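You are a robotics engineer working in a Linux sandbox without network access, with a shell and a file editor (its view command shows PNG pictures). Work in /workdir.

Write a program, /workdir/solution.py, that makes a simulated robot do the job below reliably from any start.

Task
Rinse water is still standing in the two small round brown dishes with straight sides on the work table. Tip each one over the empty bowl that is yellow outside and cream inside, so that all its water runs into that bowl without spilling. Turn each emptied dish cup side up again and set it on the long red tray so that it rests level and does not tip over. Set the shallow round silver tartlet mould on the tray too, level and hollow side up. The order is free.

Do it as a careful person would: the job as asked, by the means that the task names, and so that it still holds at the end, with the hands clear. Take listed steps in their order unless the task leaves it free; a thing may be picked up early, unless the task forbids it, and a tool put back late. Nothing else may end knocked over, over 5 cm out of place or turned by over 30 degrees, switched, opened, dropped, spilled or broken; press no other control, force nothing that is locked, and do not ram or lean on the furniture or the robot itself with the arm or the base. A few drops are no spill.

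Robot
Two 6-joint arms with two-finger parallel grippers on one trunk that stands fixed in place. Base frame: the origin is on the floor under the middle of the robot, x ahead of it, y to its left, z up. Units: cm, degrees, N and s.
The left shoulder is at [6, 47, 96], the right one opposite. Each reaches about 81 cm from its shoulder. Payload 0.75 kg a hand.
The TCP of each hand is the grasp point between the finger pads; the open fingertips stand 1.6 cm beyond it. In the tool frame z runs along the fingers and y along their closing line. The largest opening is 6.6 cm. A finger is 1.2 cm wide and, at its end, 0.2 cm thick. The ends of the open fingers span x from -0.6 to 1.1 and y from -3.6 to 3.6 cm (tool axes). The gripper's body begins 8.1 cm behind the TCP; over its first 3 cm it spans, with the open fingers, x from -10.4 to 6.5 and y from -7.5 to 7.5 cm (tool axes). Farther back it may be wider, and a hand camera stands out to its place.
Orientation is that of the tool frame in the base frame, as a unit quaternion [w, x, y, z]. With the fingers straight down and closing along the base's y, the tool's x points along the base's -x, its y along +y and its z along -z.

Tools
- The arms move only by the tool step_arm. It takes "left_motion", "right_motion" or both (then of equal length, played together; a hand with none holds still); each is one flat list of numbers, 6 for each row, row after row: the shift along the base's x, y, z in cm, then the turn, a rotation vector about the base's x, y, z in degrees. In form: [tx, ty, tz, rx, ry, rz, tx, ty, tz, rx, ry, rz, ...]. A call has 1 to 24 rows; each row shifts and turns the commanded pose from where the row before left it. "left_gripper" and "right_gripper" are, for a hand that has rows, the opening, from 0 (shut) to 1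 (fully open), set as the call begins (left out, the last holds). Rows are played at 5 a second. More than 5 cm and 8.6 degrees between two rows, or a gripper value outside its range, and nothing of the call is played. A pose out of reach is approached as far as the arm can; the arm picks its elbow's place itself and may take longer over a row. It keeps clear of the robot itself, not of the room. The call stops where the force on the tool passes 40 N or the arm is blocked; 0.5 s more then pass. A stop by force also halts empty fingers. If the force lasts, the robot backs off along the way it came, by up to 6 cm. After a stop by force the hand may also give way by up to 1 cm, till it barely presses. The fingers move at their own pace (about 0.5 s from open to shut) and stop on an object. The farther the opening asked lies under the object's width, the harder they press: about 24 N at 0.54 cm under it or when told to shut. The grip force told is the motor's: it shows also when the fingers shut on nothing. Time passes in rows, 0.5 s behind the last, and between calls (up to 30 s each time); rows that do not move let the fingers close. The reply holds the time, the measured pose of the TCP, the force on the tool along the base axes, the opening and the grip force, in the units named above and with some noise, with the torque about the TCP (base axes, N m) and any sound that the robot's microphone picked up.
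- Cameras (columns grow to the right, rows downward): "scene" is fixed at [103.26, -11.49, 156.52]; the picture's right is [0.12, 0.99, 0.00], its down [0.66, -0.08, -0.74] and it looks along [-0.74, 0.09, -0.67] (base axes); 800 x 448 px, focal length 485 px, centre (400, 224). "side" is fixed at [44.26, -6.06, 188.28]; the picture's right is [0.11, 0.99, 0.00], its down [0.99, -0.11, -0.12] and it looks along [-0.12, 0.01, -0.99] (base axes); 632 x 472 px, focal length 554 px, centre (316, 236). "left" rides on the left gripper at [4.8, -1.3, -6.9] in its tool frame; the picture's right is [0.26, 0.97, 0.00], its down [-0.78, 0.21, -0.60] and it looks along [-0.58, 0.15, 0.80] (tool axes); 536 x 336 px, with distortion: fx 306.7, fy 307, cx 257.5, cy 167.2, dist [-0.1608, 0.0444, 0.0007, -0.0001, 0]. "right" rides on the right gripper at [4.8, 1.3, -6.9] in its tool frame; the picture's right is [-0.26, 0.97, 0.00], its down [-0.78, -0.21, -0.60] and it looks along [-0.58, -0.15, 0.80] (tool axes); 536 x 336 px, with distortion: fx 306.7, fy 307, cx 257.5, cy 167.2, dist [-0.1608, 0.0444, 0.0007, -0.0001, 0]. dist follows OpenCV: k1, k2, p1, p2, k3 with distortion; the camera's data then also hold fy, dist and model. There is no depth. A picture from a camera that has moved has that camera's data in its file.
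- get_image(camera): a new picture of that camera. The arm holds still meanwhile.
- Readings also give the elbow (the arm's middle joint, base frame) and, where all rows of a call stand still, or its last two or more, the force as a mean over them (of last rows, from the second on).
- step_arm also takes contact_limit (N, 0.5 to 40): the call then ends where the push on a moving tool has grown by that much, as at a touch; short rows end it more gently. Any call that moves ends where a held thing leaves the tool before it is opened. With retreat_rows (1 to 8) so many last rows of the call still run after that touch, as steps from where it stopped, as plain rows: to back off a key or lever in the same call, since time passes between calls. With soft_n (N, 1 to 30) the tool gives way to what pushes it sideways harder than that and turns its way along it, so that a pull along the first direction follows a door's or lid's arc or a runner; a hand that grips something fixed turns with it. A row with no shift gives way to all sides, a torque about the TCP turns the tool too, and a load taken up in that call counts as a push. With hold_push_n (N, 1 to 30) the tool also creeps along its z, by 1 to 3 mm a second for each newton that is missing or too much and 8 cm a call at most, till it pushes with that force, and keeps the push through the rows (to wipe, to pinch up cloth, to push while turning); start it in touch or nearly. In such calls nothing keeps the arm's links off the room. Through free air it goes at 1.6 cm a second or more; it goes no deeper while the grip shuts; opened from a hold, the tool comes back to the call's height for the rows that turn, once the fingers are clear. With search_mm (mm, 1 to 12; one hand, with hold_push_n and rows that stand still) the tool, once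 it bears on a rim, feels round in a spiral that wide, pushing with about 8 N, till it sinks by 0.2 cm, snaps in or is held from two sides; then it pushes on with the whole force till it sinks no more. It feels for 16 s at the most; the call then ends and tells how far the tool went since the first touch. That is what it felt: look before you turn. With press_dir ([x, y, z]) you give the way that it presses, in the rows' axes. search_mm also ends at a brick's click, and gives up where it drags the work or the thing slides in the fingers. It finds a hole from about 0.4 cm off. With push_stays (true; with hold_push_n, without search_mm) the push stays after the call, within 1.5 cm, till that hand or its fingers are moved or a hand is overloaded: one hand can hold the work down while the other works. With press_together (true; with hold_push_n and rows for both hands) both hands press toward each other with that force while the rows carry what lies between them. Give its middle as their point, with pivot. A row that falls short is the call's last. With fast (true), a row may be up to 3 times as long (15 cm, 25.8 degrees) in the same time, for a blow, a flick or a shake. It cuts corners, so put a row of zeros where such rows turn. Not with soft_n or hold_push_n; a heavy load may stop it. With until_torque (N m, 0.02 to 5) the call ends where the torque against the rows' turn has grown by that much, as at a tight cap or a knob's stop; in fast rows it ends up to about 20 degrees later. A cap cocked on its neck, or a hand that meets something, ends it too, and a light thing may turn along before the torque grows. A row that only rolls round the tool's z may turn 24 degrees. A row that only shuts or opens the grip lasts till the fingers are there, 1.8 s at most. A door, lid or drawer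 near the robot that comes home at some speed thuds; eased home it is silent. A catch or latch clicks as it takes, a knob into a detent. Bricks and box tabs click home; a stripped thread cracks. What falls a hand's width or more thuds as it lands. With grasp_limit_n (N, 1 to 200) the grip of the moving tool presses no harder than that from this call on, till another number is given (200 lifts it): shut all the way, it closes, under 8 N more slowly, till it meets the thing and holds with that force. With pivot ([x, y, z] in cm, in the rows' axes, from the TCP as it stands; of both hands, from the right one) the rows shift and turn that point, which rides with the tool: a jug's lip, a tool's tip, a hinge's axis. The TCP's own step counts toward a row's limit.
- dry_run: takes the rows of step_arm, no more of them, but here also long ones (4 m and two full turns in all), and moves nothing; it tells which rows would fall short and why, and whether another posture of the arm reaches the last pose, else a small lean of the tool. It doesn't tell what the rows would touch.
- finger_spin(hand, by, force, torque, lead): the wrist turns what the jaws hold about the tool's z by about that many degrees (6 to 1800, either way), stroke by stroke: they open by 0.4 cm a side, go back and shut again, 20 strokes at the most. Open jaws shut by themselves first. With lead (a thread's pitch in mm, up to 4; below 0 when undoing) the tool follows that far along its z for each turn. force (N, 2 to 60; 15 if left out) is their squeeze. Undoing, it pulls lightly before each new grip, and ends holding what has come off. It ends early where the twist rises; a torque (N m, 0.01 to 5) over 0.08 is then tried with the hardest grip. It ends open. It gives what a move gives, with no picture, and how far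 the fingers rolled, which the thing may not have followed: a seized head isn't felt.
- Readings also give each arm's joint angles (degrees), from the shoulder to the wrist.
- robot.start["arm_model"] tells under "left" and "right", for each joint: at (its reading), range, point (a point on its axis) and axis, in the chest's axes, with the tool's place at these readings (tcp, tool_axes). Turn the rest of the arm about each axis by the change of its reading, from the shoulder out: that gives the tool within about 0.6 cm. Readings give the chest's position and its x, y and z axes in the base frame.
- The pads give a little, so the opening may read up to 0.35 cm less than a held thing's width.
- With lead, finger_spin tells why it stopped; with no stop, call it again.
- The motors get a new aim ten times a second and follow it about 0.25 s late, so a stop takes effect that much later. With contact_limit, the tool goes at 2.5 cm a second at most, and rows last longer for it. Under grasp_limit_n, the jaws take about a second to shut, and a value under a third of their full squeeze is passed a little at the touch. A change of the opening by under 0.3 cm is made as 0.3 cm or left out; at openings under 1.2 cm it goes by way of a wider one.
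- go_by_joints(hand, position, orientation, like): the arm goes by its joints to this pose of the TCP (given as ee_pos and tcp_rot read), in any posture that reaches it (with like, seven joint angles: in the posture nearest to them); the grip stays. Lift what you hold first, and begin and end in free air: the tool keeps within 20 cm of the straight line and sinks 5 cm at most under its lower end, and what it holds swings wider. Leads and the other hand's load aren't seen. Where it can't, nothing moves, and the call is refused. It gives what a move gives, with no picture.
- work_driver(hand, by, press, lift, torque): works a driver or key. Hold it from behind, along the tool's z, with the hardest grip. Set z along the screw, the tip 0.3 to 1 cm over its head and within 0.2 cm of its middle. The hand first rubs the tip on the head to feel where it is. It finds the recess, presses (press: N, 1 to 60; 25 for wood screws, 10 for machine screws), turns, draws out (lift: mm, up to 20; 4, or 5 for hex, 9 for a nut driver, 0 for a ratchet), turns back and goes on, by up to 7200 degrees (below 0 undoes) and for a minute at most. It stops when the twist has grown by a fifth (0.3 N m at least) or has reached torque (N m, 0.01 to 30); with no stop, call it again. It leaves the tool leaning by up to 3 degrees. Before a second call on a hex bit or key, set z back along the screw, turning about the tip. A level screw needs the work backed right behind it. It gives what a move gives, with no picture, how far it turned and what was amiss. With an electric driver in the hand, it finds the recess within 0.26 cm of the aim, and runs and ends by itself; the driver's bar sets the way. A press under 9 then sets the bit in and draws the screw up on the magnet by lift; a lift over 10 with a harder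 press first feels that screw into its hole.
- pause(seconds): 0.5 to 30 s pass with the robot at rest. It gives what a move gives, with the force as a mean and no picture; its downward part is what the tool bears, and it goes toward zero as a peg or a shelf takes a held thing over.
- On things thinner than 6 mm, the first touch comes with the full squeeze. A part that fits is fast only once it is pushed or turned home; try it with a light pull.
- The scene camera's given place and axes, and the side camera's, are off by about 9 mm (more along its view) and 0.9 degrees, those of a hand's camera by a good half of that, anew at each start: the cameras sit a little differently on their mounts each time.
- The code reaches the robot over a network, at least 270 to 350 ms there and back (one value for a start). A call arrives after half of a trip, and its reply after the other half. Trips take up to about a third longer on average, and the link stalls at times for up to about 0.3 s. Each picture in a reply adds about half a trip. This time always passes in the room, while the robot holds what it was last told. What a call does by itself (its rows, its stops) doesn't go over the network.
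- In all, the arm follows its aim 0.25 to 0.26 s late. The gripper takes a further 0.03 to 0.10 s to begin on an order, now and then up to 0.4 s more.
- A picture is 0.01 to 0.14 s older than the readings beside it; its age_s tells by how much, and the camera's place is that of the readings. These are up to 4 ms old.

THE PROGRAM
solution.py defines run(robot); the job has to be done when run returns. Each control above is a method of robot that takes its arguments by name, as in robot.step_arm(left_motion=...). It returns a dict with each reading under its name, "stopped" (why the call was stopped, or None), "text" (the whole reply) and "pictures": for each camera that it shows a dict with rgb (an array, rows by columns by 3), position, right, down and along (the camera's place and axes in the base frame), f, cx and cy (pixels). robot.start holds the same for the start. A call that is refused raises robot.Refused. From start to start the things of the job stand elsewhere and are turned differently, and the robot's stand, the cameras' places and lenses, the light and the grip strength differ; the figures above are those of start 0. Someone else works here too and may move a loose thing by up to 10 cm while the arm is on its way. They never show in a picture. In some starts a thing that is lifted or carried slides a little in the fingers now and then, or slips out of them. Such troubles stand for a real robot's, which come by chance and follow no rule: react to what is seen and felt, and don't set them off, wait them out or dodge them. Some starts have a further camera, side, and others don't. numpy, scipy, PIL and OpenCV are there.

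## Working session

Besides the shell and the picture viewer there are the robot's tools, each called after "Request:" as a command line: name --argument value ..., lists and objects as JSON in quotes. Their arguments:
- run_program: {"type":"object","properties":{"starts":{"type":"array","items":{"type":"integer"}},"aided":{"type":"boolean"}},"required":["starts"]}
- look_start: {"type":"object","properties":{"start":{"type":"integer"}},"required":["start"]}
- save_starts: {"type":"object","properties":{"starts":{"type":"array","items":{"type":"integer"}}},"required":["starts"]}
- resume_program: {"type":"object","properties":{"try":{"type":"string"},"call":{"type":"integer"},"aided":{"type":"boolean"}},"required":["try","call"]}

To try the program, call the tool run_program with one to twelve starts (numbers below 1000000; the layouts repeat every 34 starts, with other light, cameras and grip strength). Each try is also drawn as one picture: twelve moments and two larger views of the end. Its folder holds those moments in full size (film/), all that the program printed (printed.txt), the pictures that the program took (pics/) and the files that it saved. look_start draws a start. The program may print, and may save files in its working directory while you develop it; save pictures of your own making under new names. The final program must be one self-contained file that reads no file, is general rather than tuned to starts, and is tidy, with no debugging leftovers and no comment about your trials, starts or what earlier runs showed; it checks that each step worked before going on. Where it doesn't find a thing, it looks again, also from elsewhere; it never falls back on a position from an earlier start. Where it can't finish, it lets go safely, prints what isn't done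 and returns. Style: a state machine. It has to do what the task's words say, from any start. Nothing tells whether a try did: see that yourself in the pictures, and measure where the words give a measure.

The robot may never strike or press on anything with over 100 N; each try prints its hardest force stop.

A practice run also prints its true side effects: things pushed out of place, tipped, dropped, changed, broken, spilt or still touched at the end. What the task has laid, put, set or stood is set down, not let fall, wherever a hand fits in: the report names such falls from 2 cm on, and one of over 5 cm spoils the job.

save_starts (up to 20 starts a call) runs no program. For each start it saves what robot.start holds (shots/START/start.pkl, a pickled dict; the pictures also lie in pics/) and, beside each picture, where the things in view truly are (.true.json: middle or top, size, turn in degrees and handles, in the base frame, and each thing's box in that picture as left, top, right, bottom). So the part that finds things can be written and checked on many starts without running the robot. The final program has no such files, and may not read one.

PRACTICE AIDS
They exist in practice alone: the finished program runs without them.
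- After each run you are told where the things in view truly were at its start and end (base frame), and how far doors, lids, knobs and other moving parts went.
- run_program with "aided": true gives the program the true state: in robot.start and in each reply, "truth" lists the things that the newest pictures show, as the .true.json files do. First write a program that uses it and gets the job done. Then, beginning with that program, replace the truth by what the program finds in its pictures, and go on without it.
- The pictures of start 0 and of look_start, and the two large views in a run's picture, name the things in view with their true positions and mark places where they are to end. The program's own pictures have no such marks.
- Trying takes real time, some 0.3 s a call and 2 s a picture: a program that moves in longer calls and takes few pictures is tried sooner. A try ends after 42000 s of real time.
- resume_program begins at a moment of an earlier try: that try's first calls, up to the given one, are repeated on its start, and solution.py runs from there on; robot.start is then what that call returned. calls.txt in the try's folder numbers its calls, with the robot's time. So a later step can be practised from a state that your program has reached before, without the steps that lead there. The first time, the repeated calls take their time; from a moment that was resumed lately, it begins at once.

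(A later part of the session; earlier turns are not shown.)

```bash
cd /workdir; ls; wc -l src/*.py dev/*; cat dev/build.sh; cat dev/wrap.py
```

```text
dev
pics
runs
shots
solution.py
src
src_v1
start0
view
     169 src/a_head.py
     228 src/b_vision.py
     109 src/c_find.py
     274 src/d_arm.py
     443 src/e_job.py
      73 dev/base.py
       4 dev/build.sh
      39 dev/cal.py
      78 dev/cal2.py
      60 dev/cal3.py
       8 dev/calls.py
      14 dev/crops.py
      31 dev/evalfind.py
      25 dev/evalplan.py
      53 dev/exp1.py
      37 dev/exp2.py
   75584 dev/feat.pkl
      29 dev/feat.py
      19 dev/feat2.py
      41 dev/feat3.py
      20 dev/fitview.py
      37 dev/holdtest.py
      11 dev/logview.py
      20 dev/mont.py
      21 dev/mouldgeo.py
      14 dev/moves.py
      20 dev/slides.py
    1223 dev/sol.py
      20 dev/t1.py
      82 dev/wrap.py
   78786 total
#!/bin/sh
cd /workdir
cat src/a_head.py src/b_vision.py src/c_find.py src/d_arm.py src/e_job.py > dev/sol.py
if [ "$1" = final ]; then cp dev/sol.py solution.py; else cat dev/sol.py dev/wrap.py > solution.py; fi


# ---- development wrapper
import pickle as _pk, traceback as _tb, time as _time
_LOG = []; _S = {'state': '', 'truth': {}, 't': 0.0}
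class _Rec:
    def __init__(s, robot):
        s.r = robot; s.start = robot.start; s.Refused = robot.Refused
        _LOG.append(('start', {}, robot.start, ''))
    def __getattr__(s, n):
        f = getattr(s.r, n)
        def g(**k):
            out = f(**k); _LOG.append((n, k, out, _S['state']))
            if 't' in out: _S['t'] = out['t']
            if out.get('truth'): _S['truth'] = out['truth']
            ex = [l for l in out['text'].split('\n') if not l.startswith(('t:', 'left_', 'right_', 'chest', 'taken')) and 'joints allow' not in l]
            if ex or out['stopped']: print('   !!', len(_LOG) - 1, out['stopped'], ex)
            return out
        return g
def _truth(shape, p):
    nm = {'dish': 'ramekin', 'mould': 'tartlet', 'bowl': 'yellow'}[shape.name]
    c = [t for t in _S['truth'] if t['name'].startswith(nm)]
    if not c: return ''
    t = min(c, key=lambda t: np.linalg.norm(np.array(t['centre']) - p))
    return t
_FITS = []
def _patch():
    for name in 'survey clear_hands search plan sight_bowl approach grasp lift over_bowl pour over_tray place inspect recover'.split():
        if not hasattr(Job, name): continue
        def mk(name, f):
            def g(self):
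                _S['state'] = name
                print(f"[{_S['t']:.0f}s #{len(_LOG)}] {name}")
                out = f(self)
                if name in ('survey',): print('   ', [(t.shape.name, t.centre[:2].round(1).tolist(), 'wet' * t.wet + 'placed' * bool(t.placed) + 'lost' * t.lost) for t in self.scene.things], None if self.scene.tray is None else self.scene.tray.p[:2].round(1))
                if name == 'plan' and self.arm: print('   ', self.arm.side, self.thing.shape.name, 'grip y', self.grip.r[:, 1].round(2), 'z', self.grip.axis.round(2))
                return out
            g.__name__ = name
            return g
        setattr(Job, name, mk(name, getattr(Job, name)))
    cur = {}
    def keep(kind, view, shape, prior, pose, match, arm):
        _FITS.append(dict(kind=kind, call=len(_LOG) - 1, state=_S['state'], shape=shape.name, origin=view.origin, axes=view.axes, prior=(prior.p, prior.r), pose=(pose.p, pose.r), match=match, tool=(arm.tool.p, arm.tool.r), gap=arm.gap, side=arm.side, truth=_truth(shape, pose.p)))
    lk = Arm.look
    def look(self):
        cur['arm'] = self; return lk(self)
    Arm.look = look
    def spy(name, cond):
        f = globals()[name]
        def g(view, shape, pose, *a):
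            fit, m = f(view, shape, pose, *a)
            if cond(a):
                arm = cur['arm']; t = _truth(shape, fit.p); mid = fit.p - shape.height / 2 * fit.axis
                keep(name, view, shape, pose, fit, m, arm)
                print(f"    {name} #{len(_LOG)-1} m {m:.2f} d(tool) {((fit.p-pose.p)@arm.tool.r).round(2)} dtilt {angle_between(fit.axis,pose.axis):.1f} tilt {fit.tilt:.0f} gap {arm.gap}" + (f" err {(mid-t['centre']).round(1)} true {t['centre']} {t['tilt']}" if t else ''))
            return fit, m
        globals()[name] = g
    spy('fit_standing', lambda a: a[2] == 1.5); spy('fit_pinched', lambda a: True)
    me = Job.measure
    def measure(self, thing, *a, **k):
        before = thing.centre
        pose, view = me(self, thing, *a, **k); t = _truth(thing.shape, thing.centre)
        m = float(edge_matcher(view, thing.shape, pose, 0.1)(np.zeros((1, 3)), np.zeros((1, 3)))[0])
        keep('measure', view, thing.shape, Pose(before), pose, m, self.arm)
        print(f"    measure #{len(_LOG)-1} {thing.shape.name} m {m:.2f} {thing.centre.round(1)} moved {(thing.centre-before).round(1)} tilt {pose.tilt:.1f} skew {turn_vector(self.arm.skew).round(1)} mount {self.arm.mount.round(2)} {self.arm.mount_match:.2f}" + (f" wet {holds_water(view,pose)}" if thing.shape is DISH else '') + (f" err {(thing.centre-thing.shape.height/2*UP-t['centre']).round(1)}" if t else ''))
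        return pose, view
    Job.measure = measure
    nu = Arm.nudge
    def nudge(self, step, *a, **k):
        nu(self, step, *a, **k)
        print(f"      nudge {np.round(step,2)} -> z {self.reading.p[2]:.2f} lag {(self.reading.p-self.command.p).round(2)} Fz {self.force[2]}")
    Arm.nudge = nudge
_run = run
def run(robot):
    _patch()
    try:
        _run(_Rec(robot))
    finally:
        for e in _LOG:
            for pic in e[2].get('pictures', {}).values():
                if isinstance(pic.get('rgb'), np.ndarray): pic['rgb'] = np.ascontiguousarray(pic['rgb'])
        _pk.dump(_LOG, open('log.pkl', 'wb')); _pk.dump(_FITS, open('fits.pkl', 'wb'))
```

```bash
cd /workdir; cat src/a_head.py src/b_vision.py
```

```text
"""Empty two dishes into a bowl and set them, with a tartlet mould, on a tray.

The fixed cameras find the things, a hand camera measures each one from close by,
and the hand pinches it at its rim. Lengths are in cm and angles in degrees.
"""
from dataclasses import dataclass, field
from functools import cached_property
from itertools import product

import cv2
import numpy as np
from scipy.ndimage import map_coordinates, maximum_filter
from scipy.spatial.transform import Rotation, Slerp

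UP = np.array([0.0, 0.0, 1.0])
FLAT = np.array([1.0, 1.0, 0.0])
TABLE_Z = 80.0
WORK_AREA = ((22.0, 80.0), (-72.0, 72.0))


@dataclass(frozen=True)
class Shape:
    """A round vessel: outer and inner radius of its rim, radius of its foot, height, and the edge match it needs."""
    name: str
    rim: float
    mouth: float
    foot: float
    height: float
    least_match: float


DISH = Shape("dish", 4.07, 3.74, 3.7, 4.2, 1.15)
MOULD = Shape("mould", 4.55, 4.45, 3.35, 1.9, 1.25)
BOWL = Shape("bowl", 7.0, 6.6, 3.5, 6.1, 1.3)
TRAY_HALF = np.array([25.0, 9.5])
TRAY_RIM = 2.8
TRAY_FLOOR = 0.4

FINGER_OUTLINE = np.array([[1.26, 1.5, -1.0], [0.83, 0.05, 1.6], [-0.14, 0.0, 1.38], [-0.87, 0.1, -1.0]])
PAD = np.array([0.35, 0.0, 0.3])
TIP_Z = 1.6
FULL_GAP = 6.6
ROWS_PER_SECOND = 5
ROWS_PER_CALL = 24
HOME_JOINTS = [-45.0, -20.0, 0.0, 108.0, 0.0, 92.0, 0.0]

WANTED = {BOWL: 1, DISH: 2, MOULD: 1}
PINCHES = {DISH: (4.0, 3.78, 1.45), MOULD: (25.0, 4.65, -0.55)}  # the wall's flare, the pads' radius and depth
LEANS = {DISH: (22.0, 32.0), MOULD: (0.0,)}
PICK_GAPS = {DISH: 3.0, MOULD: 2.0}
STANDOFFS = {DISH: 4.2, MOULD: 1.8}
LOOK_DISTANCE = {DISH: 19.0, MOULD: 21.0, BOWL: 27.0}
CARRY_HEIGHT = 3.8
SAG = 1.8
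MARGIN = 1.8
LEVEL = 12.0
FULL_TILT = 110.0
LIP_OVER_BOWL = ((0.0, 30.0, 60.0, 90.0, 110.0), (7.2, 5.2, 4.2, 4.2, 5.0))  # tilts, and the lip's height at each
YAWS = np.arange(-180.0, 180.0, 10.0)
IMPOSSIBLE = 100.0


# ---------------------------------------------------------------- geometry

def unit(v):
    return v / np.maximum(np.linalg.norm(v, axis=-1, keepdims=True), 1e-9)


def heading(degrees):
    a = np.radians(degrees)
    return np.stack([np.cos(a), np.sin(a), np.zeros_like(a)], -1)


def bearing(v):
    return np.degrees(np.arctan2(v[..., 1], v[..., 0]))


def wrap(degrees):
    return (degrees + 180.0) % 360.0 - 180.0


def flat_distance(a, b):
    return np.linalg.norm((a - b)[..., :2], axis=-1)


def turn(rotation_vector):
    flat = Rotation.from_rotvec(np.reshape(rotation_vector, (-1, 3)), degrees=True).as_matrix()
    return flat.reshape(np.shape(rotation_vector) + (3,))


def turn_vector(matrix):
    return Rotation.from_matrix(matrix).as_rotvec(degrees=True)


def angle_between(a, b):
    return np.degrees(np.arccos(np.clip(np.sum(unit(a) * unit(b), -1), -1.0, 1.0)))


def shortest_turn(a, b):
    """The rotation that takes direction a to direction b."""
    return turn(unit(np.cross(a, b)) * angle_between(a, b))


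def circle(count):
    return heading(np.arange(count) * 360.0 / count)


def maximise(score, guess, spread, rounds, samples=240):
    """Cross-entropy search; score rates a whole batch of parameter rows at once."""
    rng = np.random.default_rng(0)
    guess, spread = np.array(guess, float), np.array(spread, float)
    for _ in range(rounds):
        batch = guess + spread * rng.normal(size=(samples, len(guess)))
        batch[0] = guess
        elite = batch[np.argsort(-score(batch))[:samples // 12]]
        guess, spread = elite.mean(0), 0.3 * spread + 0.7 * elite.std(0)
    return guess


@dataclass(frozen=True)
class Pose:
    """A position and a rotation matrix, or arrays of them."""
    p: np.ndarray
    r: np.ndarray = field(default_factory=lambda: np.eye(3))

    def __matmul__(self, other):
        return Pose(self.p + (self.r @ other.p[..., None])[..., 0], self.r @ other.r)

    def __getitem__(self, index):
        return Pose(self.p[index], np.broadcast_to(self.r, self.p.shape + (3,))[index])

    def inverse(self):
        return Pose(-self.r.T @ self.p, self.r.T)

    def apply(self, points):
        return points @ self.r.T + self.p

    def shifted(self, step):
        return Pose(self.p + step, self.r)

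    @property
    def axis(self):
        return self.r[..., 2]

    @property
    def tilt(self):
        return float(angle_between(self.axis, UP))


FINGERS_DOWN = Pose(np.zeros(3), np.diag([-1.0, 1.0, -1.0]))


def upright(point, yaw):
    """Level poses at these points, with their x axes on these bearings."""
    yaw = np.asarray(yaw, float)
    return Pose(point + 0 * heading(yaw), turn(yaw[..., None] * UP))


def stack(poses):
    return Pose(np.array([pose.p for pose in poses]), np.array([pose.r for pose in poses]))


def between(a, b, count):
    """Evenly spaced poses from just after a up to b."""
    shares = np.arange(1, count + 1) / count
    turns = turn(shares[:, None] * turn_vector(b.r @ a.r.T))
    return [Pose(a.p + s * (b.p - a.p), t @ a.r) for s, t in zip(shares, turns)]


# ---------------------------------------------------------------- pictures

def edge_field(lab, blur):
    """Colour edges as doubled-angle vectors whose length grows slowly with contrast."""
    smooth = cv2.GaussianBlur(lab, (0, 0), blur)
    gx, gy = (cv2.Sobel(smooth, -1, *order) * (blur / 8) for order in ((1, 0), (0, 1)))
    energy = (gx * gx + gy * gy).sum(-1)
    weight = np.log1p(np.sqrt(energy) / 0.6) / (energy + 1e-6)
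    return (gx * gx - gy * gy).sum(-1) * weight, (2 * gx * gy).sum(-1) * weight


def sample(image, pixels):
    return map_coordinates(image, [pixels[..., 1], pixels[..., 0]], order=1, cval=0.0)


class View:
    """A picture with its camera model and a mask of the pixels that may be used."""

    def __init__(self, picture, offset=0.0):
        self.rgb = np.ascontiguousarray(picture["rgb"][..., :3])
        self.origin = np.array(picture["position"], float) + offset
        self.axes = np.array([picture["right"], picture["down"], picture["along"]], float)
        self.focal = np.array([picture["f"], picture.get("fy", picture["f"])], float)
        self.centre = np.array([picture["cx"], picture["cy"]], float)
        self.dist = np.array(picture.get("dist", np.zeros(5)), float)
        self.usable = np.ones(self.rgb.shape[:2], np.float32)
        self.fields = {}

    @cached_property
    def lab(self):
        lab = cv2.cvtColor(self.rgb.astype(np.float32) / 255, cv2.COLOR_RGB2Lab)
        return lab * np.float32([1.0, 1.3, 1.3])

    def project(self, points):
        local = (points - self.origin) @ self.axes.T
        depth = np.maximum(local[..., 2], 1e-3)
        x, y = (np.clip(local[..., i] / depth, -4.0, 4.0) for i in (0, 1))
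        k1, k2, p1, p2, k3 = self.dist
        r2 = x * x + y * y
        gain = 1 + r2 * (k1 + r2 * (k2 + r2 * k3))
        bent = [x * gain + 2 * p1 * x * y + p2 * (r2 + 2 * x * x), y * gain + 2 * p2 * x * y + p1 * (r2 + 2 * y * y)]
        return np.stack(bent, -1) * self.focal + self.centre

    def pixel_size(self, point):
        return np.linalg.norm(point - self.origin) / self.focal[0]

    def sees(self, points):
        return sample(self.usable, self.project(points)) > 0.5

    def colours(self, points):
        """The colours of those points that are in the picture."""
        pixels = self.project(points[self.sees(points)])
        return np.stack([sample(self.rgb[..., i].astype(np.float32), pixels) for i in range(3)], -1)

    def edges(self, blur):
        blur = round(max(blur, 0.7), 1)
        if blur not in self.fields:
            self.fields[blur] = [part * self.usable for part in edge_field(self.lab, blur)]
        return self.fields[blur]

    def mask_fingers(self, tool, gap):
        for side in (-1, 1):
            outer, front, back, inner = self.project(tool.apply(finger_outline(side, gap)))
            wedge = [front + 12 * (outer - front), front, back, back + 12 * (inner - back)]
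            cv2.fillPoly(self.usable, [np.int32(wedge)], 0.0)
        self.usable = cv2.erode(self.usable, np.ones((9, 9)))

    def top_view(self, height, cell):
        """The picture redrawn on a level plane: its points, their colours and which are seen."""
        (x0, x1), (y0, y1) = WORK_AREA
        x, y = np.meshgrid(np.arange(x0, x1, cell), np.arange(y0, y1, cell))
        points = np.stack([x, y, np.full_like(x, height)], -1)
        pixels = self.project(points).astype(np.float32)
        blur = 0.3 * cell * self.focal[0] / (1.4 * abs(self.origin[2] - height) + 1.0)
        lab = cv2.GaussianBlur(self.lab, (0, 0), max(blur, 0.3))
        plan = cv2.remap(lab, pixels, None, cv2.INTER_LINEAR, borderMode=cv2.BORDER_REPLICATE)
        return points, plan, cv2.remap(self.usable, pixels, None, cv2.INTER_NEAREST)


def finger_outline(side, gap):
    return (FINGER_OUTLINE + [0.0, gap / 2, 0.0]) * [1.0, side, 1.0]


def mount_error(view, tool, gap):
    """How far a hand camera sits from its stated place (tool axes), and how well the fingertips match."""
    points, tangents = [], []
    for side in (-1, 1):
        outline = finger_outline(side, gap)
        for a, b, count in zip(outline, outline[1:], (14, 6, 14)):
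            points.append(a + (b - a) * ((np.arange(count) + 0.5) / count)[:, None])
            tangents.append(np.tile(side * (b - a), (count, 1)))
    points, tangents = np.vstack(points), np.vstack(tangents)
    along = unit(view.project(tool.apply(points + 0.01 * tangents)) - view.project(tool.apply(points)))
    outward = along[:, ::-1] * [-1.0, 1.0]
    brightness = np.log(view.rgb.max(-1).astype(np.float32) + 15)
    error = np.zeros(3)
    for blur, spread in ((5.0, 0.55), (2.0, 0.2), (1.0, 0.06)):
        smooth = cv2.GaussianBlur(brightness, (0, 0), blur)

        def contrast(errors):
            pixels = view.project(tool.apply(points - errors[:, None]))
            step = sample(smooth, pixels + 1.2 * blur * outward) - sample(smooth, pixels - 1.2 * blur * outward)
            return np.tanh(step / 0.5).mean(-1)

        error = maximise(contrast, error, [spread] * 3, 5, 360)
    return error, float(contrast(error[None])[0])


# ---------------------------------------------------------------- finding things

def inside_visible(shape, points, eye):
    """Which points inside a vessel show through its mouth (vessel frame, origin in the rim's middle)."""
    share = -points[:, 2:] / np.maximum(eye[2] - points[:, 2:], 1e-6)
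    return flat_distance(points + share * (eye - points), np.zeros(3)) < shape.mouth - 0.1


def outline(shape, eye):
    """Points, tangents and weights of the edges that a vessel shows to an eye (vessel frame)."""
    radial = circle(72)
    tangent = np.cross(UP, radial)
    foot = shape.foot * radial - (shape.height - 0.1) * UP
    parts = [(shape.rim * radial, tangent, 1.0)]
    if shape is MOULD:
        shown = inside_visible(shape, foot, eye)
        parts.append((foot[shown], tangent[shown], 0.8))
    else:
        parts.append((shape.mouth * radial, tangent, 1.0))
    if shape is DISH:
        wall = shape.rim * radial - foot
        facing = np.sum(np.cross(tangent, wall) * (eye - foot), -1) > 0
        parts.append((foot[facing], tangent[facing], 0.6))
        for i in np.flatnonzero(facing != np.roll(facing, 1)):
            parts.append((foot[i] + np.linspace(0.1, 0.9, 10)[:, None] * wall[i], np.tile(unit(wall[i]), (10, 1)), 1.0))
    return (np.vstack([p for p, _, _ in parts]), np.vstack([t for _, t, _ in parts]),
            np.concatenate([np.full(len(p), w) for p, _, w in parts]))


def edge_matcher(view, shape, pose, blur):
    """A function that rates shifts and tilts of a vessel's pose by the edges under its outline."""
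    points, tangents, weights = outline(shape, pose.inverse().apply(view.origin))
    spokes, tangents = points @ pose.r.T, tangents @ pose.r.T
    along = view.project(pose.p + spokes + 0.01 * tangents) - view.project(pose.p + spokes)
    doubled = 2 * np.arctan2(along[:, 1], along[:, 0])
    first, second = view.edges(blur / view.pixel_size(pose.p))
    weights = weights / max(weights[view.sees(pose.p + spokes)].sum(), 0.4 * weights.sum())

    def match(shifts, tilts):
        pixels = view.project(pose.p + shifts[:, None] + spokes + np.cross(np.radians(tilts)[:, None], spokes))
        return -(sample(first, pixels) * np.cos(doubled) + sample(second, pixels) * np.sin(doubled)) @ weights

    return match


def fit_pose(view, shape, pose, shifts, turns=(), pivot=None, near=False):
    """Move a vessel's pose till its outline lies on the picture's edges; returns the pose and its match.

    shifts and turns (about the pivot) are the ways in which the pose is in doubt, each as long as the doubt.
    near leaves out the coarse search.
    """
    count, turns = len(shifts), np.reshape(turns, (-1, 3))
    pivot = pose.p if pivot is None else pivot
    total = np.zeros(count + len(turns))
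    for blur, share in ((0.22, 1.0), (0.11, 0.45), (0.06, 0.17))[near:]:
        match = edge_matcher(view, shape, pose, blur)

        def score(rows):
            tilts = rows[:, count:] @ turns
            moves = rows[:, :count] @ shifts + np.cross(np.radians(tilts), pose.p - pivot)
            return match(moves, tilts) - 0.015 * ((total + rows) ** 2).sum(-1)

        step = maximise(score, 0 * total, share + 0 * total, *((6, 320) if len(turns) else (3, 96)))
        total += step
        shift, rotation = step[:count] @ shifts, turn(step[count:] @ turns)
        pose, pivot = Pose(pivot + shift + rotation @ (pose.p - pivot), rotation @ pose.r), pivot + shift
    return pose, float(edge_matcher(view, shape, pose, 0.1)(np.zeros((1, 3)), np.zeros((1, 3)))[0])


def fit_standing(view, shape, pose, across, along, tilt):
    """Fit a vessel that is in doubt across the line of sight, along it and in its lean."""
    ray = unit(pose.p - view.origin)
    right = unit(np.cross(ray, view.axes[1]))
    return fit_pose(view, shape, pose, np.array([across * right, across * np.cross(ray, right), along * ray]),
                    tilt * pose.r.T[:2])


def fit_pinched(view, shape, pose, tool, near):
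    """Fit a vessel whose wall stays between the pads: it can only slide along them and swing about them."""
    outward, along_wall, axis = pose.r.T
    turns = [(10.0 if shape is MOULD else 4.0) * along_wall, 7.0 * axis, 10.0 * tool.r[:, 1]]
    return fit_pose(view, shape, pose, np.array([0.6 * axis, 0.1 * outward]), turns, tool.apply(PAD), near)


def ring_peaks(view, shape, height, count):
    """The middles of the clearest circles of a vessel's size on a level plane."""
    cell = 0.25
    points, plan, seen = view.top_view(height, cell)
    first, second = (part * seen for part in edge_field(plan, 1.0))
    half = int(shape.rim / cell) + 4
    x, y = np.meshgrid(*[np.arange(-half, half + 1) * cell] * 2)
    ring = np.exp(-((np.hypot(x, y) - (shape.rim + shape.mouth) / 2) / 0.25) ** 2)
    ring, doubled = ring / ring.sum(), 2 * np.arctan2(y, x)
    response = sum(cv2.filter2D(part, -1, np.float32(ring * wave(doubled)), borderType=cv2.BORDER_CONSTANT)
                   for part, wave in ((first, np.cos), (second, np.sin)))
    peaks = (response == maximum_filter(response, 11)) & (response > 0.3)
    return points[peaks][np.argsort(-response[peaks])[:count]]


def tones(colours):
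    """Brightness, redness (log R/G) and yellowness (log G/B) of RGB colours."""
    logs = np.log(colours + 6.0)
    return np.stack([logs.mean(-1), logs[:, 0] - logs[:, 1], logs[:, 1] - logs[:, 2]], -1)


def patches(view, shape, pose):
    """Tones seen on a vessel's inner wall, its floor, its rim and its outer wall."""
    eye = pose.inverse().apply(view.origin)
    radial = circle(36)
    slope = (shape.rim - shape.foot) / shape.height
    depths = (0.5, 0.9, 1.3)
    wall = np.vstack([(shape.mouth - slope * d - 0.05) * radial - d * UP for d in depths])
    floor = np.vstack([k * shape.foot * radial - 0.8 * shape.height * UP for k in (0.2, 0.45, 0.7, 0.85)])
    outer = np.vstack([(shape.rim - slope * d) * radial - d * UP for d in np.array([0.2, 0.35, 0.5]) * shape.height])
    facing = np.sum(unit(np.tile(radial - slope * UP, (3, 1))) * unit(eye - outer), -1) > 0.2
    parts = {"wall": wall[inside_visible(shape, wall, eye)], "floor": floor[inside_visible(shape, floor, eye)],
             "rim": (shape.rim + shape.mouth) / 2 * radial, "outer": outer[facing]}
    return {name: tones(view.colours(pose.apply(points))) for name, points in parts.items()}
```

```bash
cd /workdir; cat src/c_find.py
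```

```text
def table_tone(view):
    points, _, seen = view.top_view(TABLE_Z, 1.0)
    found = tones(view.colours(points[seen > 0]))
    wood = found[(found[:, 1] > 0.22) & (found[:, 1] < 0.8) & (found[:, 2] > 0.15)]
    return np.median(wood if len(wood) > 20 else found, 0) if len(found) else np.zeros(3)


def has_colours_of(view, shape, pose, table):
    """Whether the vessel at this pose has the colours that the task names, judged against the table's."""
    seen = {name: tone - table for name, tone in patches(view, shape, pose).items()}
    inside = np.vstack([seen["wall"], seen["floor"]])
    if len(seen["wall"]) < 8 or view.sees(pose.apply(shape.rim * circle(36))).mean() < 0.55:
        return False
    if shape is BOWL:
        cream = (inside[:, 0] > 0.1) & (inside[:, 1] < 0.0)
        yellow = len(seen["outer"]) < 12 or np.percentile(seen["outer"][:, 2], 70) > 0.1
        return cream.mean() > 0.5 and (inside[:, 1] > 0.3).mean() < 0.04 and yellow
    if ((inside[:, 1] - inside[:, 2] > 0.6) & (inside[:, 0] > -0.6)).mean() > 0.25:
        return False
    if shape is MOULD:
        return (seen["wall"][:, 1] < -0.08).mean() > 0.3 and -0.8 < np.median(seen["wall"][:, 0]) < 0.4
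    body = np.vstack([seen["wall"], seen["rim"], seen["outer"]])
    return ((body[:, 1] > -0.06) & (body[:, 0] < 0.3)).mean() > 0.55 and np.median(body[:, 0]) < 0.05


@dataclass(eq=False)
class Sighting:
    shape: Shape
    pose: Pose
    match: float


def distinct(sightings):
    """The sightings, clearest first, without those that overlap a clearer one."""
    kept = []
    for one in sorted(sightings, key=lambda s: -s.match):
        if all(flat_distance(one.pose.p, k.pose.p) > 0.8 * (one.shape.rim + k.shape.rim) for k in kept):
            kept.append(one)
    return kept


def find_vessels(view, shapes=(BOWL, MOULD, DISH), close=False):
    """The upright vessels in a picture, clearest first. From close by, their height and lean are fitted too."""
    table = table_tone(view)
    found = []
    for shape in shapes:
        for middle in ring_peaks(view, shape, TABLE_Z + shape.height, 10 if shape is DISH else 5):
            if close:
                pose, match = fit_standing(view, shape, Pose(middle), 0.6, 1.3, 3.5)
            else:
                pose, match = fit_pose(view, shape, Pose(middle), 0.5 * np.eye(3)[:2])
            if match > shape.least_match and has_colours_of(view, shape, pose, table):
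                found.append(Sighting(shape, pose, match))
    return distinct(found)


def find_tray(view):
    """The pose of the long red tray (origin on the table, x along it), or None."""
    logs = np.log(cv2.GaussianBlur(view.rgb, (0, 0), 0.8).astype(np.float32) + 6)
    red = np.clip((logs[..., 0] - 2 * logs[..., 1] + logs[..., 2] - 0.3) / 0.5, 0, 1) * view.usable
    points = view.top_view(TABLE_Z + TRAY_RIM / 2, 1.0)[0]
    plan = sample(red, view.project(points))
    x, y = np.meshgrid(*[np.arange(-31.0, 32.0)] * 2)
    best = (-np.inf, None)
    for yaw in np.arange(0.0, 180.0, 6.0):
        along, across = heading(yaw), heading(yaw + 90)
        beyond = np.maximum(abs(x * along[0] + y * along[1]) - TRAY_HALF[0],
                            abs(x * across[0] + y * across[1]) - TRAY_HALF[1])
        kernel = np.float32((beyond < 0) - 0.7 * ((beyond > 1) & (beyond < 4))) / (beyond < 0).sum()
        cover = cv2.filter2D(plan, -1, kernel, borderType=cv2.BORDER_CONSTANT)
        peak = np.unravel_index(cover.argmax(), cover.shape)
        if cover[peak] > best[0]:
            best = (cover[peak], [*points[peak][:2], yaw])
    if best[0] < 0.35:
        return None

    def placed(row):
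        return Pose(np.array([row[0], row[1], TABLE_Z]), turn(row[2] * UP))

    eye = placed(best[1]).inverse().apply(view.origin)
    border, outward = [], []
    for axis, sign in product((0, 1), (-1, 1)):
        normal, run = sign * np.eye(3)[axis], np.eye(3)[1 - axis]
        top, foot = TRAY_HALF[axis] * normal + TRAY_RIM * UP, (TRAY_HALF[axis] - 0.9) * normal
        shows_foot = np.dot(np.cross(np.cross(UP, normal), top - foot), eye - foot) > 0
        for s in np.linspace(-1, 1, 10 + 10 * axis) * (TRAY_HALF[1 - axis] - 3):
            border.append((foot if shows_foot else top) + s * run)
            outward.append(normal)
    border, outward = np.array(border), np.array(outward)
    row = best[1]
    for band, spread in ((1.5, 1.0), (0.5, 0.3)):
        def contrast(rows):
            turns = turn(rows[:, 2:] * UP).transpose(0, 2, 1)
            origins = np.c_[rows[:, :2], np.full(len(rows), TABLE_Z)][:, None]
            return sum(-np.sign(k) * sample(red, view.project((border + k * band * outward) @ turns + origins))
                       for k in (-1.0, -0.3, 0.3, 1.0)).mean(-1)

        row = maximise(contrast, row, np.array([1.2, 1.2, 2.5]) * spread, 5)
    return placed(row)


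def holds_water(view, pose):
    """Water shows as a grey sheet over a dish's brown floor."""
    seen = patches(view, DISH, pose)
    if len(seen["floor"]) < 10 or len(seen["wall"]) < 10:
        return False
    return bool((seen["floor"][:, 1:].sum(-1) < 0.55 * np.median(seen["wall"][:, 1:].sum(-1))).mean() > 0.5)
```

```bash
cd /workdir; cat src/d_arm.py
```

```text
# ---------------------------------------------------------------- the arms

class Halted(Exception):
    """A move was stopped, or a step did not have the result it should."""


def burden(value, easy, limit):
    """A cost that begins at the easy value and becomes prohibitive at the limit."""
    share = np.maximum((value - easy) / (limit - easy), 0.0)
    return share ** 2 + IMPOSSIBLE * (share > 1)


class Arm:
    """One arm: its readings, its last command, and what is known of its errors."""

    def __init__(self, robot, side):
        self.robot, self.side = robot, side
        model = robot.start["arm_model"][side]
        shoulder, elbow, wrist = (np.array(model["point"][i]) for i in (1, 3, 5))
        self.shoulder = robot.start["chest position"] + shoulder @ np.array(robot.start["chest axes"])
        self.upper, self.fore = np.linalg.norm(elbow - shoulder), np.linalg.norm(wrist - elbow)
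        self.hand = np.linalg.norm(model["tcp"] - wrist)
        self.skew = np.eye(3)
        self.mount, self.mount_match = np.zeros(3), 0.0
        self.read(robot.start)
        self.command = self.reading
        picture = robot.start["pictures"][side]
        self.lens = self.reading.inverse().apply(np.array(picture["position"]))
        self.gaze = unit(np.array(picture["along"]) - 0.17 * np.array(picture["down"])) @ self.reading.r

    def read(self, reply):
        w, x, y, z = reply[f"{self.side}_tcp_rot"]
        self.reading = Pose(np.array(reply[f"{self.side}_ee_pos"], float), Rotation.from_quat([x, y, z, w]).as_matrix())
        self.gap = reply[f"{self.side}_finger_gap"]
        self.force = np.array(reply[f"{self.side}_wrist_force"], float)

    @property
    def tool(self):
        """Where the tool is believed to be: the reading, less the lean that the hand camera has shown."""
        return Pose(self.reading.p, self.reading.r @ self.skew)

    @property
    def aim(self):
        return Pose(self.command.p, self.command.r @ self.skew)

    @property
    def home(self):
        """A pose beside the table's work area, out of the cameras' and the other arm's way."""
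        yaw = 45.0 * np.sign(self.shoulder[1])
        return upright(self.shoulder + 25 * heading(yaw) + 12 * UP, yaw) @ FINGERS_DOWN

    @property
    def parked(self):
        return np.linalg.norm(self.tool.p - self.home.p) < 5.0

    def learn_lean(self, pose):
        """Take most of a level vessel's seeming lean for the hand's own; returns the vessel's pose seen anew."""
        before = self.tool
        self.skew = self.reading.r.T @ turn(0.65 * turn_vector(shortest_turn(pose.axis, UP))) @ before.r
        return self.tool @ before.inverse() @ pose

    def strain(self, poses):
        """How near tool poses bring the arm to its reach, its joint stops and a straight wrist."""
        z = poses.axis
        span = poses.p - self.hand * z - self.shoulder
        length, out = np.linalg.norm(span, axis=-1), unit(span * FLAT)
        upper, fore = self.upper, self.fore
        slope = angle_between(span, UP)
        at_shoulder, at_wrist = (np.degrees(np.arccos(np.clip((a * a + length ** 2 - b * b) / (2 * a * length), -1, 1)))
                                 for a, b in ((upper, fore), (fore, upper)))
        pitch = np.radians(slope + at_wrist)[..., None]
        forearm = np.sin(pitch) * out + np.cos(pitch) * UP
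        hinge = unit(np.cross(forearm, z))
        bend = angle_between(forearm, z)
        return (2 * burden(length, upper + fore - 7.5, upper + fore - 1.2) + burden(flat_distance(span, 0 * UP), 21.0, 15.0)
                + 2 * burden(slope - at_shoulder, 62.0, 79.0) + burden(bend, 28.0, 14.0) + burden(bend, 110.0, 122.0)
                + burden(angle_between(hinge, np.cross(UP, out)), 100.0, 160.0)
                + burden(angle_between(hinge, poses.r[..., 1]), 100.0, 160.0) + burden(abs(bearing(out)), 90.0, 120.0))

    def follow(self, waypoints, speed=16.0, turn_speed=36.0, gap=None, rest=0):
        """Take the tool through the waypoints at an even pace, then hold still for some rows."""
        poses = [self.command]
        if waypoints:
            path = stack([self.command] + [Pose(w.p, w.r @ self.skew.T) for w in waypoints])
            turns = Rotation.from_matrix(path.r)
            seconds = np.maximum(np.linalg.norm(np.diff(path.p, axis=0), axis=1) / speed,
                                 np.degrees((turns[1:] * turns[:-1].inv()).magnitude()) / turn_speed)
            times = np.r_[0.0, np.cumsum(seconds + 1e-6)]
            ticks = np.linspace(0.0, times[-1], int(np.ceil(times[-1] * ROWS_PER_SECOND)) + 1)[1:]
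            points = np.transpose([np.interp(ticks, times, column) for column in path.p.T])
            poses += map(Pose, points, Slerp(times, turns)(ticks).as_matrix())
        poses += [poses[-1]] * rest
        for first in range(0, len(poses) - 1, ROWS_PER_CALL):
            self.play(poses[first:first + ROWS_PER_CALL + 1], gap)

    def play(self, poses, gap):
        rows = [np.r_[b.p - a.p, turn_vector(b.r @ a.r.T)] for a, b in zip(poses, poses[1:])]
        order = {f"{self.side}_motion": np.ravel(rows).tolist()}
        if gap is not None:
            order[f"{self.side}_gripper"] = gap / FULL_GAP
        reply = self.robot.step_arm(**order)
        self.read(reply)
        self.command = poses[-1]
        if reply["stopped"] or "out of reach" in reply["text"] or np.linalg.norm(self.reading.p - poses[-1].p) > 5.0:
            self.command = self.reading
            raise Halted(reply["stopped"] or f"the {self.side} arm fell short of its aim")

    def go_home_by_joints(self):
        x, y, z, w = Rotation.from_matrix(self.home.r).as_quat().tolist()
        self.read(self.robot.go_by_joints(hand=self.side, position=self.home.p.tolist(), orientation=[w, x, y, z],
                                          like=HOME_JOINTS))
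        self.command = self.reading

    def nudge(self, step, speed=4.0, gap=None):
        self.follow([self.aim.shifted(step)], speed, gap=gap, rest=2)

    def feel_down(self, deepest):
        """Sink in small steps till the tool bears on something; returns whether that happened above deepest."""
        heights, pushes = [self.tool.p[2]], [self.force[2]]
        while pushes[-1] < 12.0:
            if len(heights) > 2 and heights[-3] - heights[-1] < 0.22 and pushes[-1] > max(pushes[-3] + 3.0, 8.0):
                break
            if heights[-1] < deepest or len(heights) > 30:
                return False
            self.nudge(-0.3 * UP)
            heights.append(self.tool.p[2])
            pushes.append(self.force[2])
        return True

    def set_gap(self, gap):
        self.follow([], gap=gap, rest=5)

    def look(self):
        """A picture from the hand camera, with the camera's place corrected and the fingers masked."""
        picture = self.robot.get_image(camera=self.side)["pictures"][self.side]
        if self.gap > FULL_GAP - 0.2 and self.mount_match < 0.6:
            error, match = mount_error(View(picture), self.reading, self.gap)
            if match > max(self.mount_match, 0.4):
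                self.mount, self.mount_match = error, match
        view = View(picture, self.reading.r @ self.mount)
        correction = self.tool @ self.reading.inverse()
        view.origin, view.axes = correction.apply(view.origin), view.axes @ correction.r.T
        view.mask_fingers(self.tool, self.gap)
        return view

    def viewpoint(self, rotation, point, distance):
        """The tool pose with this rotation from which the point shows between the open fingers."""
        return Pose(point - rotation @ (self.lens + distance * self.gaze), rotation)


# ---------------------------------------------------------------- planning

def hand_points(gap):
    """Points on the outside of the fingers, the rail, the camera brackets and the wrist (tool frame)."""
    fingers = [(x, side * (gap / 2 + thick), z) for x in (-0.7, 1.2) for side in (-1, 1)
               for thick, z in ((0.1, TIP_Z), (1.5, -1.0), (3.0, -3.5))]
    body = [*product((-3, 3), (-7.5, -3.5, 0, 3.5, 7.5), (-8.1, -11.1)), *product((-10.4, -6.5), (-3, 3), (-8.1, -12)),
            *product((6.5,), (-3, 3), (-5.6, -9)), *product((-4.5, 4.5), (-4.5, 4.5), (-16, -22))]
    return np.array(fingers + body, float)


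def hull_points(shape):
    return np.vstack([shape.rim * circle(12), shape.foot * circle(12) - shape.height * UP, [-shape.height * UP]])


def beyond_tray(tray, points):
    """How far points lie outside the tray's rim, seen from above (negative inside it)."""
    return (abs(tray.inverse().apply(points)[..., :2]) - TRAY_HALF).max(-1)


def clearance(poses, points, things, tray):
    """The least distance from points that ride with the poses to the things and the tray's rim."""
    placed = np.einsum("...ij,kj->...ki", poses.r, points) + poses.p[..., None, :]
    gaps = np.full(placed.shape[:-1], 10.0)
    if tray is not None:
        gaps = np.maximum(abs(beyond_tray(tray, placed) + 0.6) - 0.6, placed[..., 2] - TABLE_Z - TRAY_RIM)
    for thing in things:
        aside = flat_distance(placed, thing.centre) - thing.shape.rim
        gaps = np.minimum(gaps, np.maximum(aside, placed[..., 2] - thing.centre[2]))
    return gaps.min(-1)


def rim_grip(shape, side, lean):
    """The tool's pose, in a vessel's frame, that pinches its wall on the +x side.

    The fingers follow the wall's flare and lean along it; side tells which finger is outside.
    """
    flare, radius, depth = PINCHES[shape]
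    rotation = turn([0.0, flare, 0.0]) @ turn(-90.0 * side * UP) @ FINGERS_DOWN.r @ turn([0.0, -lean, 0.0])
    return Pose(np.array([radius, 0.0, -depth]) - rotation @ PAD, rotation)


def pouring(bowl, yaw, tilt):
    """A dish's pose when it is tipped away from the fingers with its lip over the bowl's middle."""
    lip = upright(bowl + np.interp(tilt, *LIP_OVER_BOWL) * UP, yaw) @ Pose(np.array([0.5, 0.0, 0.0]))
    return lip @ Pose(np.zeros(3), turn([0.0, -tilt, 0.0])) @ Pose(np.array([DISH.rim, 0.0, 0.0]))


class Planner:
    """Rates the ways in which one arm can take, tip and set down one thing among the others."""

    def __init__(self, arm, thing, scene):
        self.arm, self.thing, self.scene = arm, thing, scene
        self.others = [t for t in scene.things if t is not thing]

    def effort(self, tools, gap, others=None):
        room = clearance(tools, hand_points(gap), self.others if others is None else others, self.scene.tray)
        return self.arm.strain(tools) + np.minimum(burden(room, 2.2, 0.0), 10 - 5 * np.minimum(room, 0))

    def overhang(self, tools):
        """A mild cost for a wrist that leans away from its shoulder, toward the rest of the table."""
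        return (angle_between(tools.axis * FLAT, (tools.p - self.arm.shoulder) * FLAT) / 90.0) ** 2

    def pick(self, grip):
        """The cost and the bearing of the best place on the rim to take the thing by."""
        tools = upright(self.thing.centre, YAWS) @ grip
        gap = PICK_GAPS[self.thing.shape]
        sight = self.arm.viewpoint(tools.r, self.thing.centre, LOOK_DISTANCE[self.thing.shape])
        cost = (self.effort(tools, gap) + self.effort(tools.shifted(-4.0 * tools.axis), gap)
                + self.effort(sight, FULL_GAP) + self.overhang(tools))
        return cost.min(), YAWS[cost.argmin()]

    def pour(self, grip):
        """The cost and the bearing of the best way to tip the dish over the bowl."""
        bowl = self.scene.bowl
        others = [t for t in self.others if t is not bowl]
        path = [pouring(bowl.centre, YAWS, tilt) @ grip for tilt in np.linspace(0.0, FULL_TILT, 8)]
        cost = np.max([self.effort(tools, 0.7, others) for tools in path], 0) + self.overhang(path[0])
        cost += burden(np.min([tools.p[:, 0] - self.arm.hand * tools.axis[:, 0] for tools in path], 0), 24.0, 0.0) * 4
        return cost.min(), YAWS[cost.argmin()]

    def place(self, grip):
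        """The cost and the pose of the best free place on the tray."""
        shape, tray = self.thing.shape, self.scene.tray
        end = TRAY_HALF[0] - shape.rim - 3.0
        spots = np.array([(u, v, TRAY_FLOOR + shape.height) for u in np.linspace(-end, end, 36) for v in (-1.5, 0, 1.5)])
        liked = np.sign(tray.inverse().apply(self.arm.shoulder)[0]) * (end if shape is MOULD else 7.0)
        cost = 0.06 * abs(spots[:, 0] - liked) + 0.25 * abs(spots[:, 1])
        spots = tray.apply(spots)
        for other in self.others:
            cost += burden(flat_distance(spots, other.centre) - shape.rim - other.shape.rim, 3.5, 1.5)
        poses = upright(spots[:, None], YAWS)
        tools = poses @ grip
        sights = self.arm.viewpoint(tools.r, poses.p, LOOK_DISTANCE[shape])
        cost = (cost[:, None] + self.effort(tools, PICK_GAPS[shape]) + self.overhang(tools)
                + np.maximum(self.arm.strain(tools.shifted(5 * UP)), self.arm.strain(sights)))
        return cost.min(), poses[np.unravel_index(cost.argmin(), cost.shape)]

    def route(self, goal, grip=None):
        """Waypoints to a tool pose. A held thing stays as low as the things on the way allow."""
        start = self.arm.aim
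        points = hand_points(self.arm.gap)
        halfway = between(start, goal, 2)[0]
        paths = [stack([start, *between(start, middle, 18), *between(middle, goal, 18)])
                 for middle in (halfway, Pose(halfway.p, turn(180.0 * UP) @ halfway.r))]
        if grip is None:
            floor = np.maximum(paths[0].p[:, 2], TABLE_Z + 12.0)
        else:
            points = np.vstack([points, grip.inverse().apply(hull_points(self.thing.shape))])
            floor = np.full(37, TABLE_Z + self.thing.shape.height + CARRY_HEIGHT + grip.p[2])
        ground = paths[0].p * FLAT
        apart = flat_distance(ground[:, None], ground)
        levels = floor[:, None] + np.arange(0.0, 18.0, 0.5)
        routes = []
        for path in paths:
            trials = Pose(ground[:, None] + (levels - SAG)[..., None] * UP, path.r[:, None])
            blocked = clearance(trials, points, self.others, self.scene.tray) < MARGIN
            needed = np.max(np.where(blocked, levels + 0.5, floor[:, None]), 1)
            needed[[0, -1]] = np.maximum(needed[[0, -1]], path.p[[0, -1], 2])
            routes.append(Pose(ground + np.max(needed - 1.3 * apart, 1)[:, None] * UP, path.r))
        direct, detour = (self.arm.strain(route)[2:].max() for route in routes)
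        return [*routes[int(direct > detour + 10.0)], goal]
```

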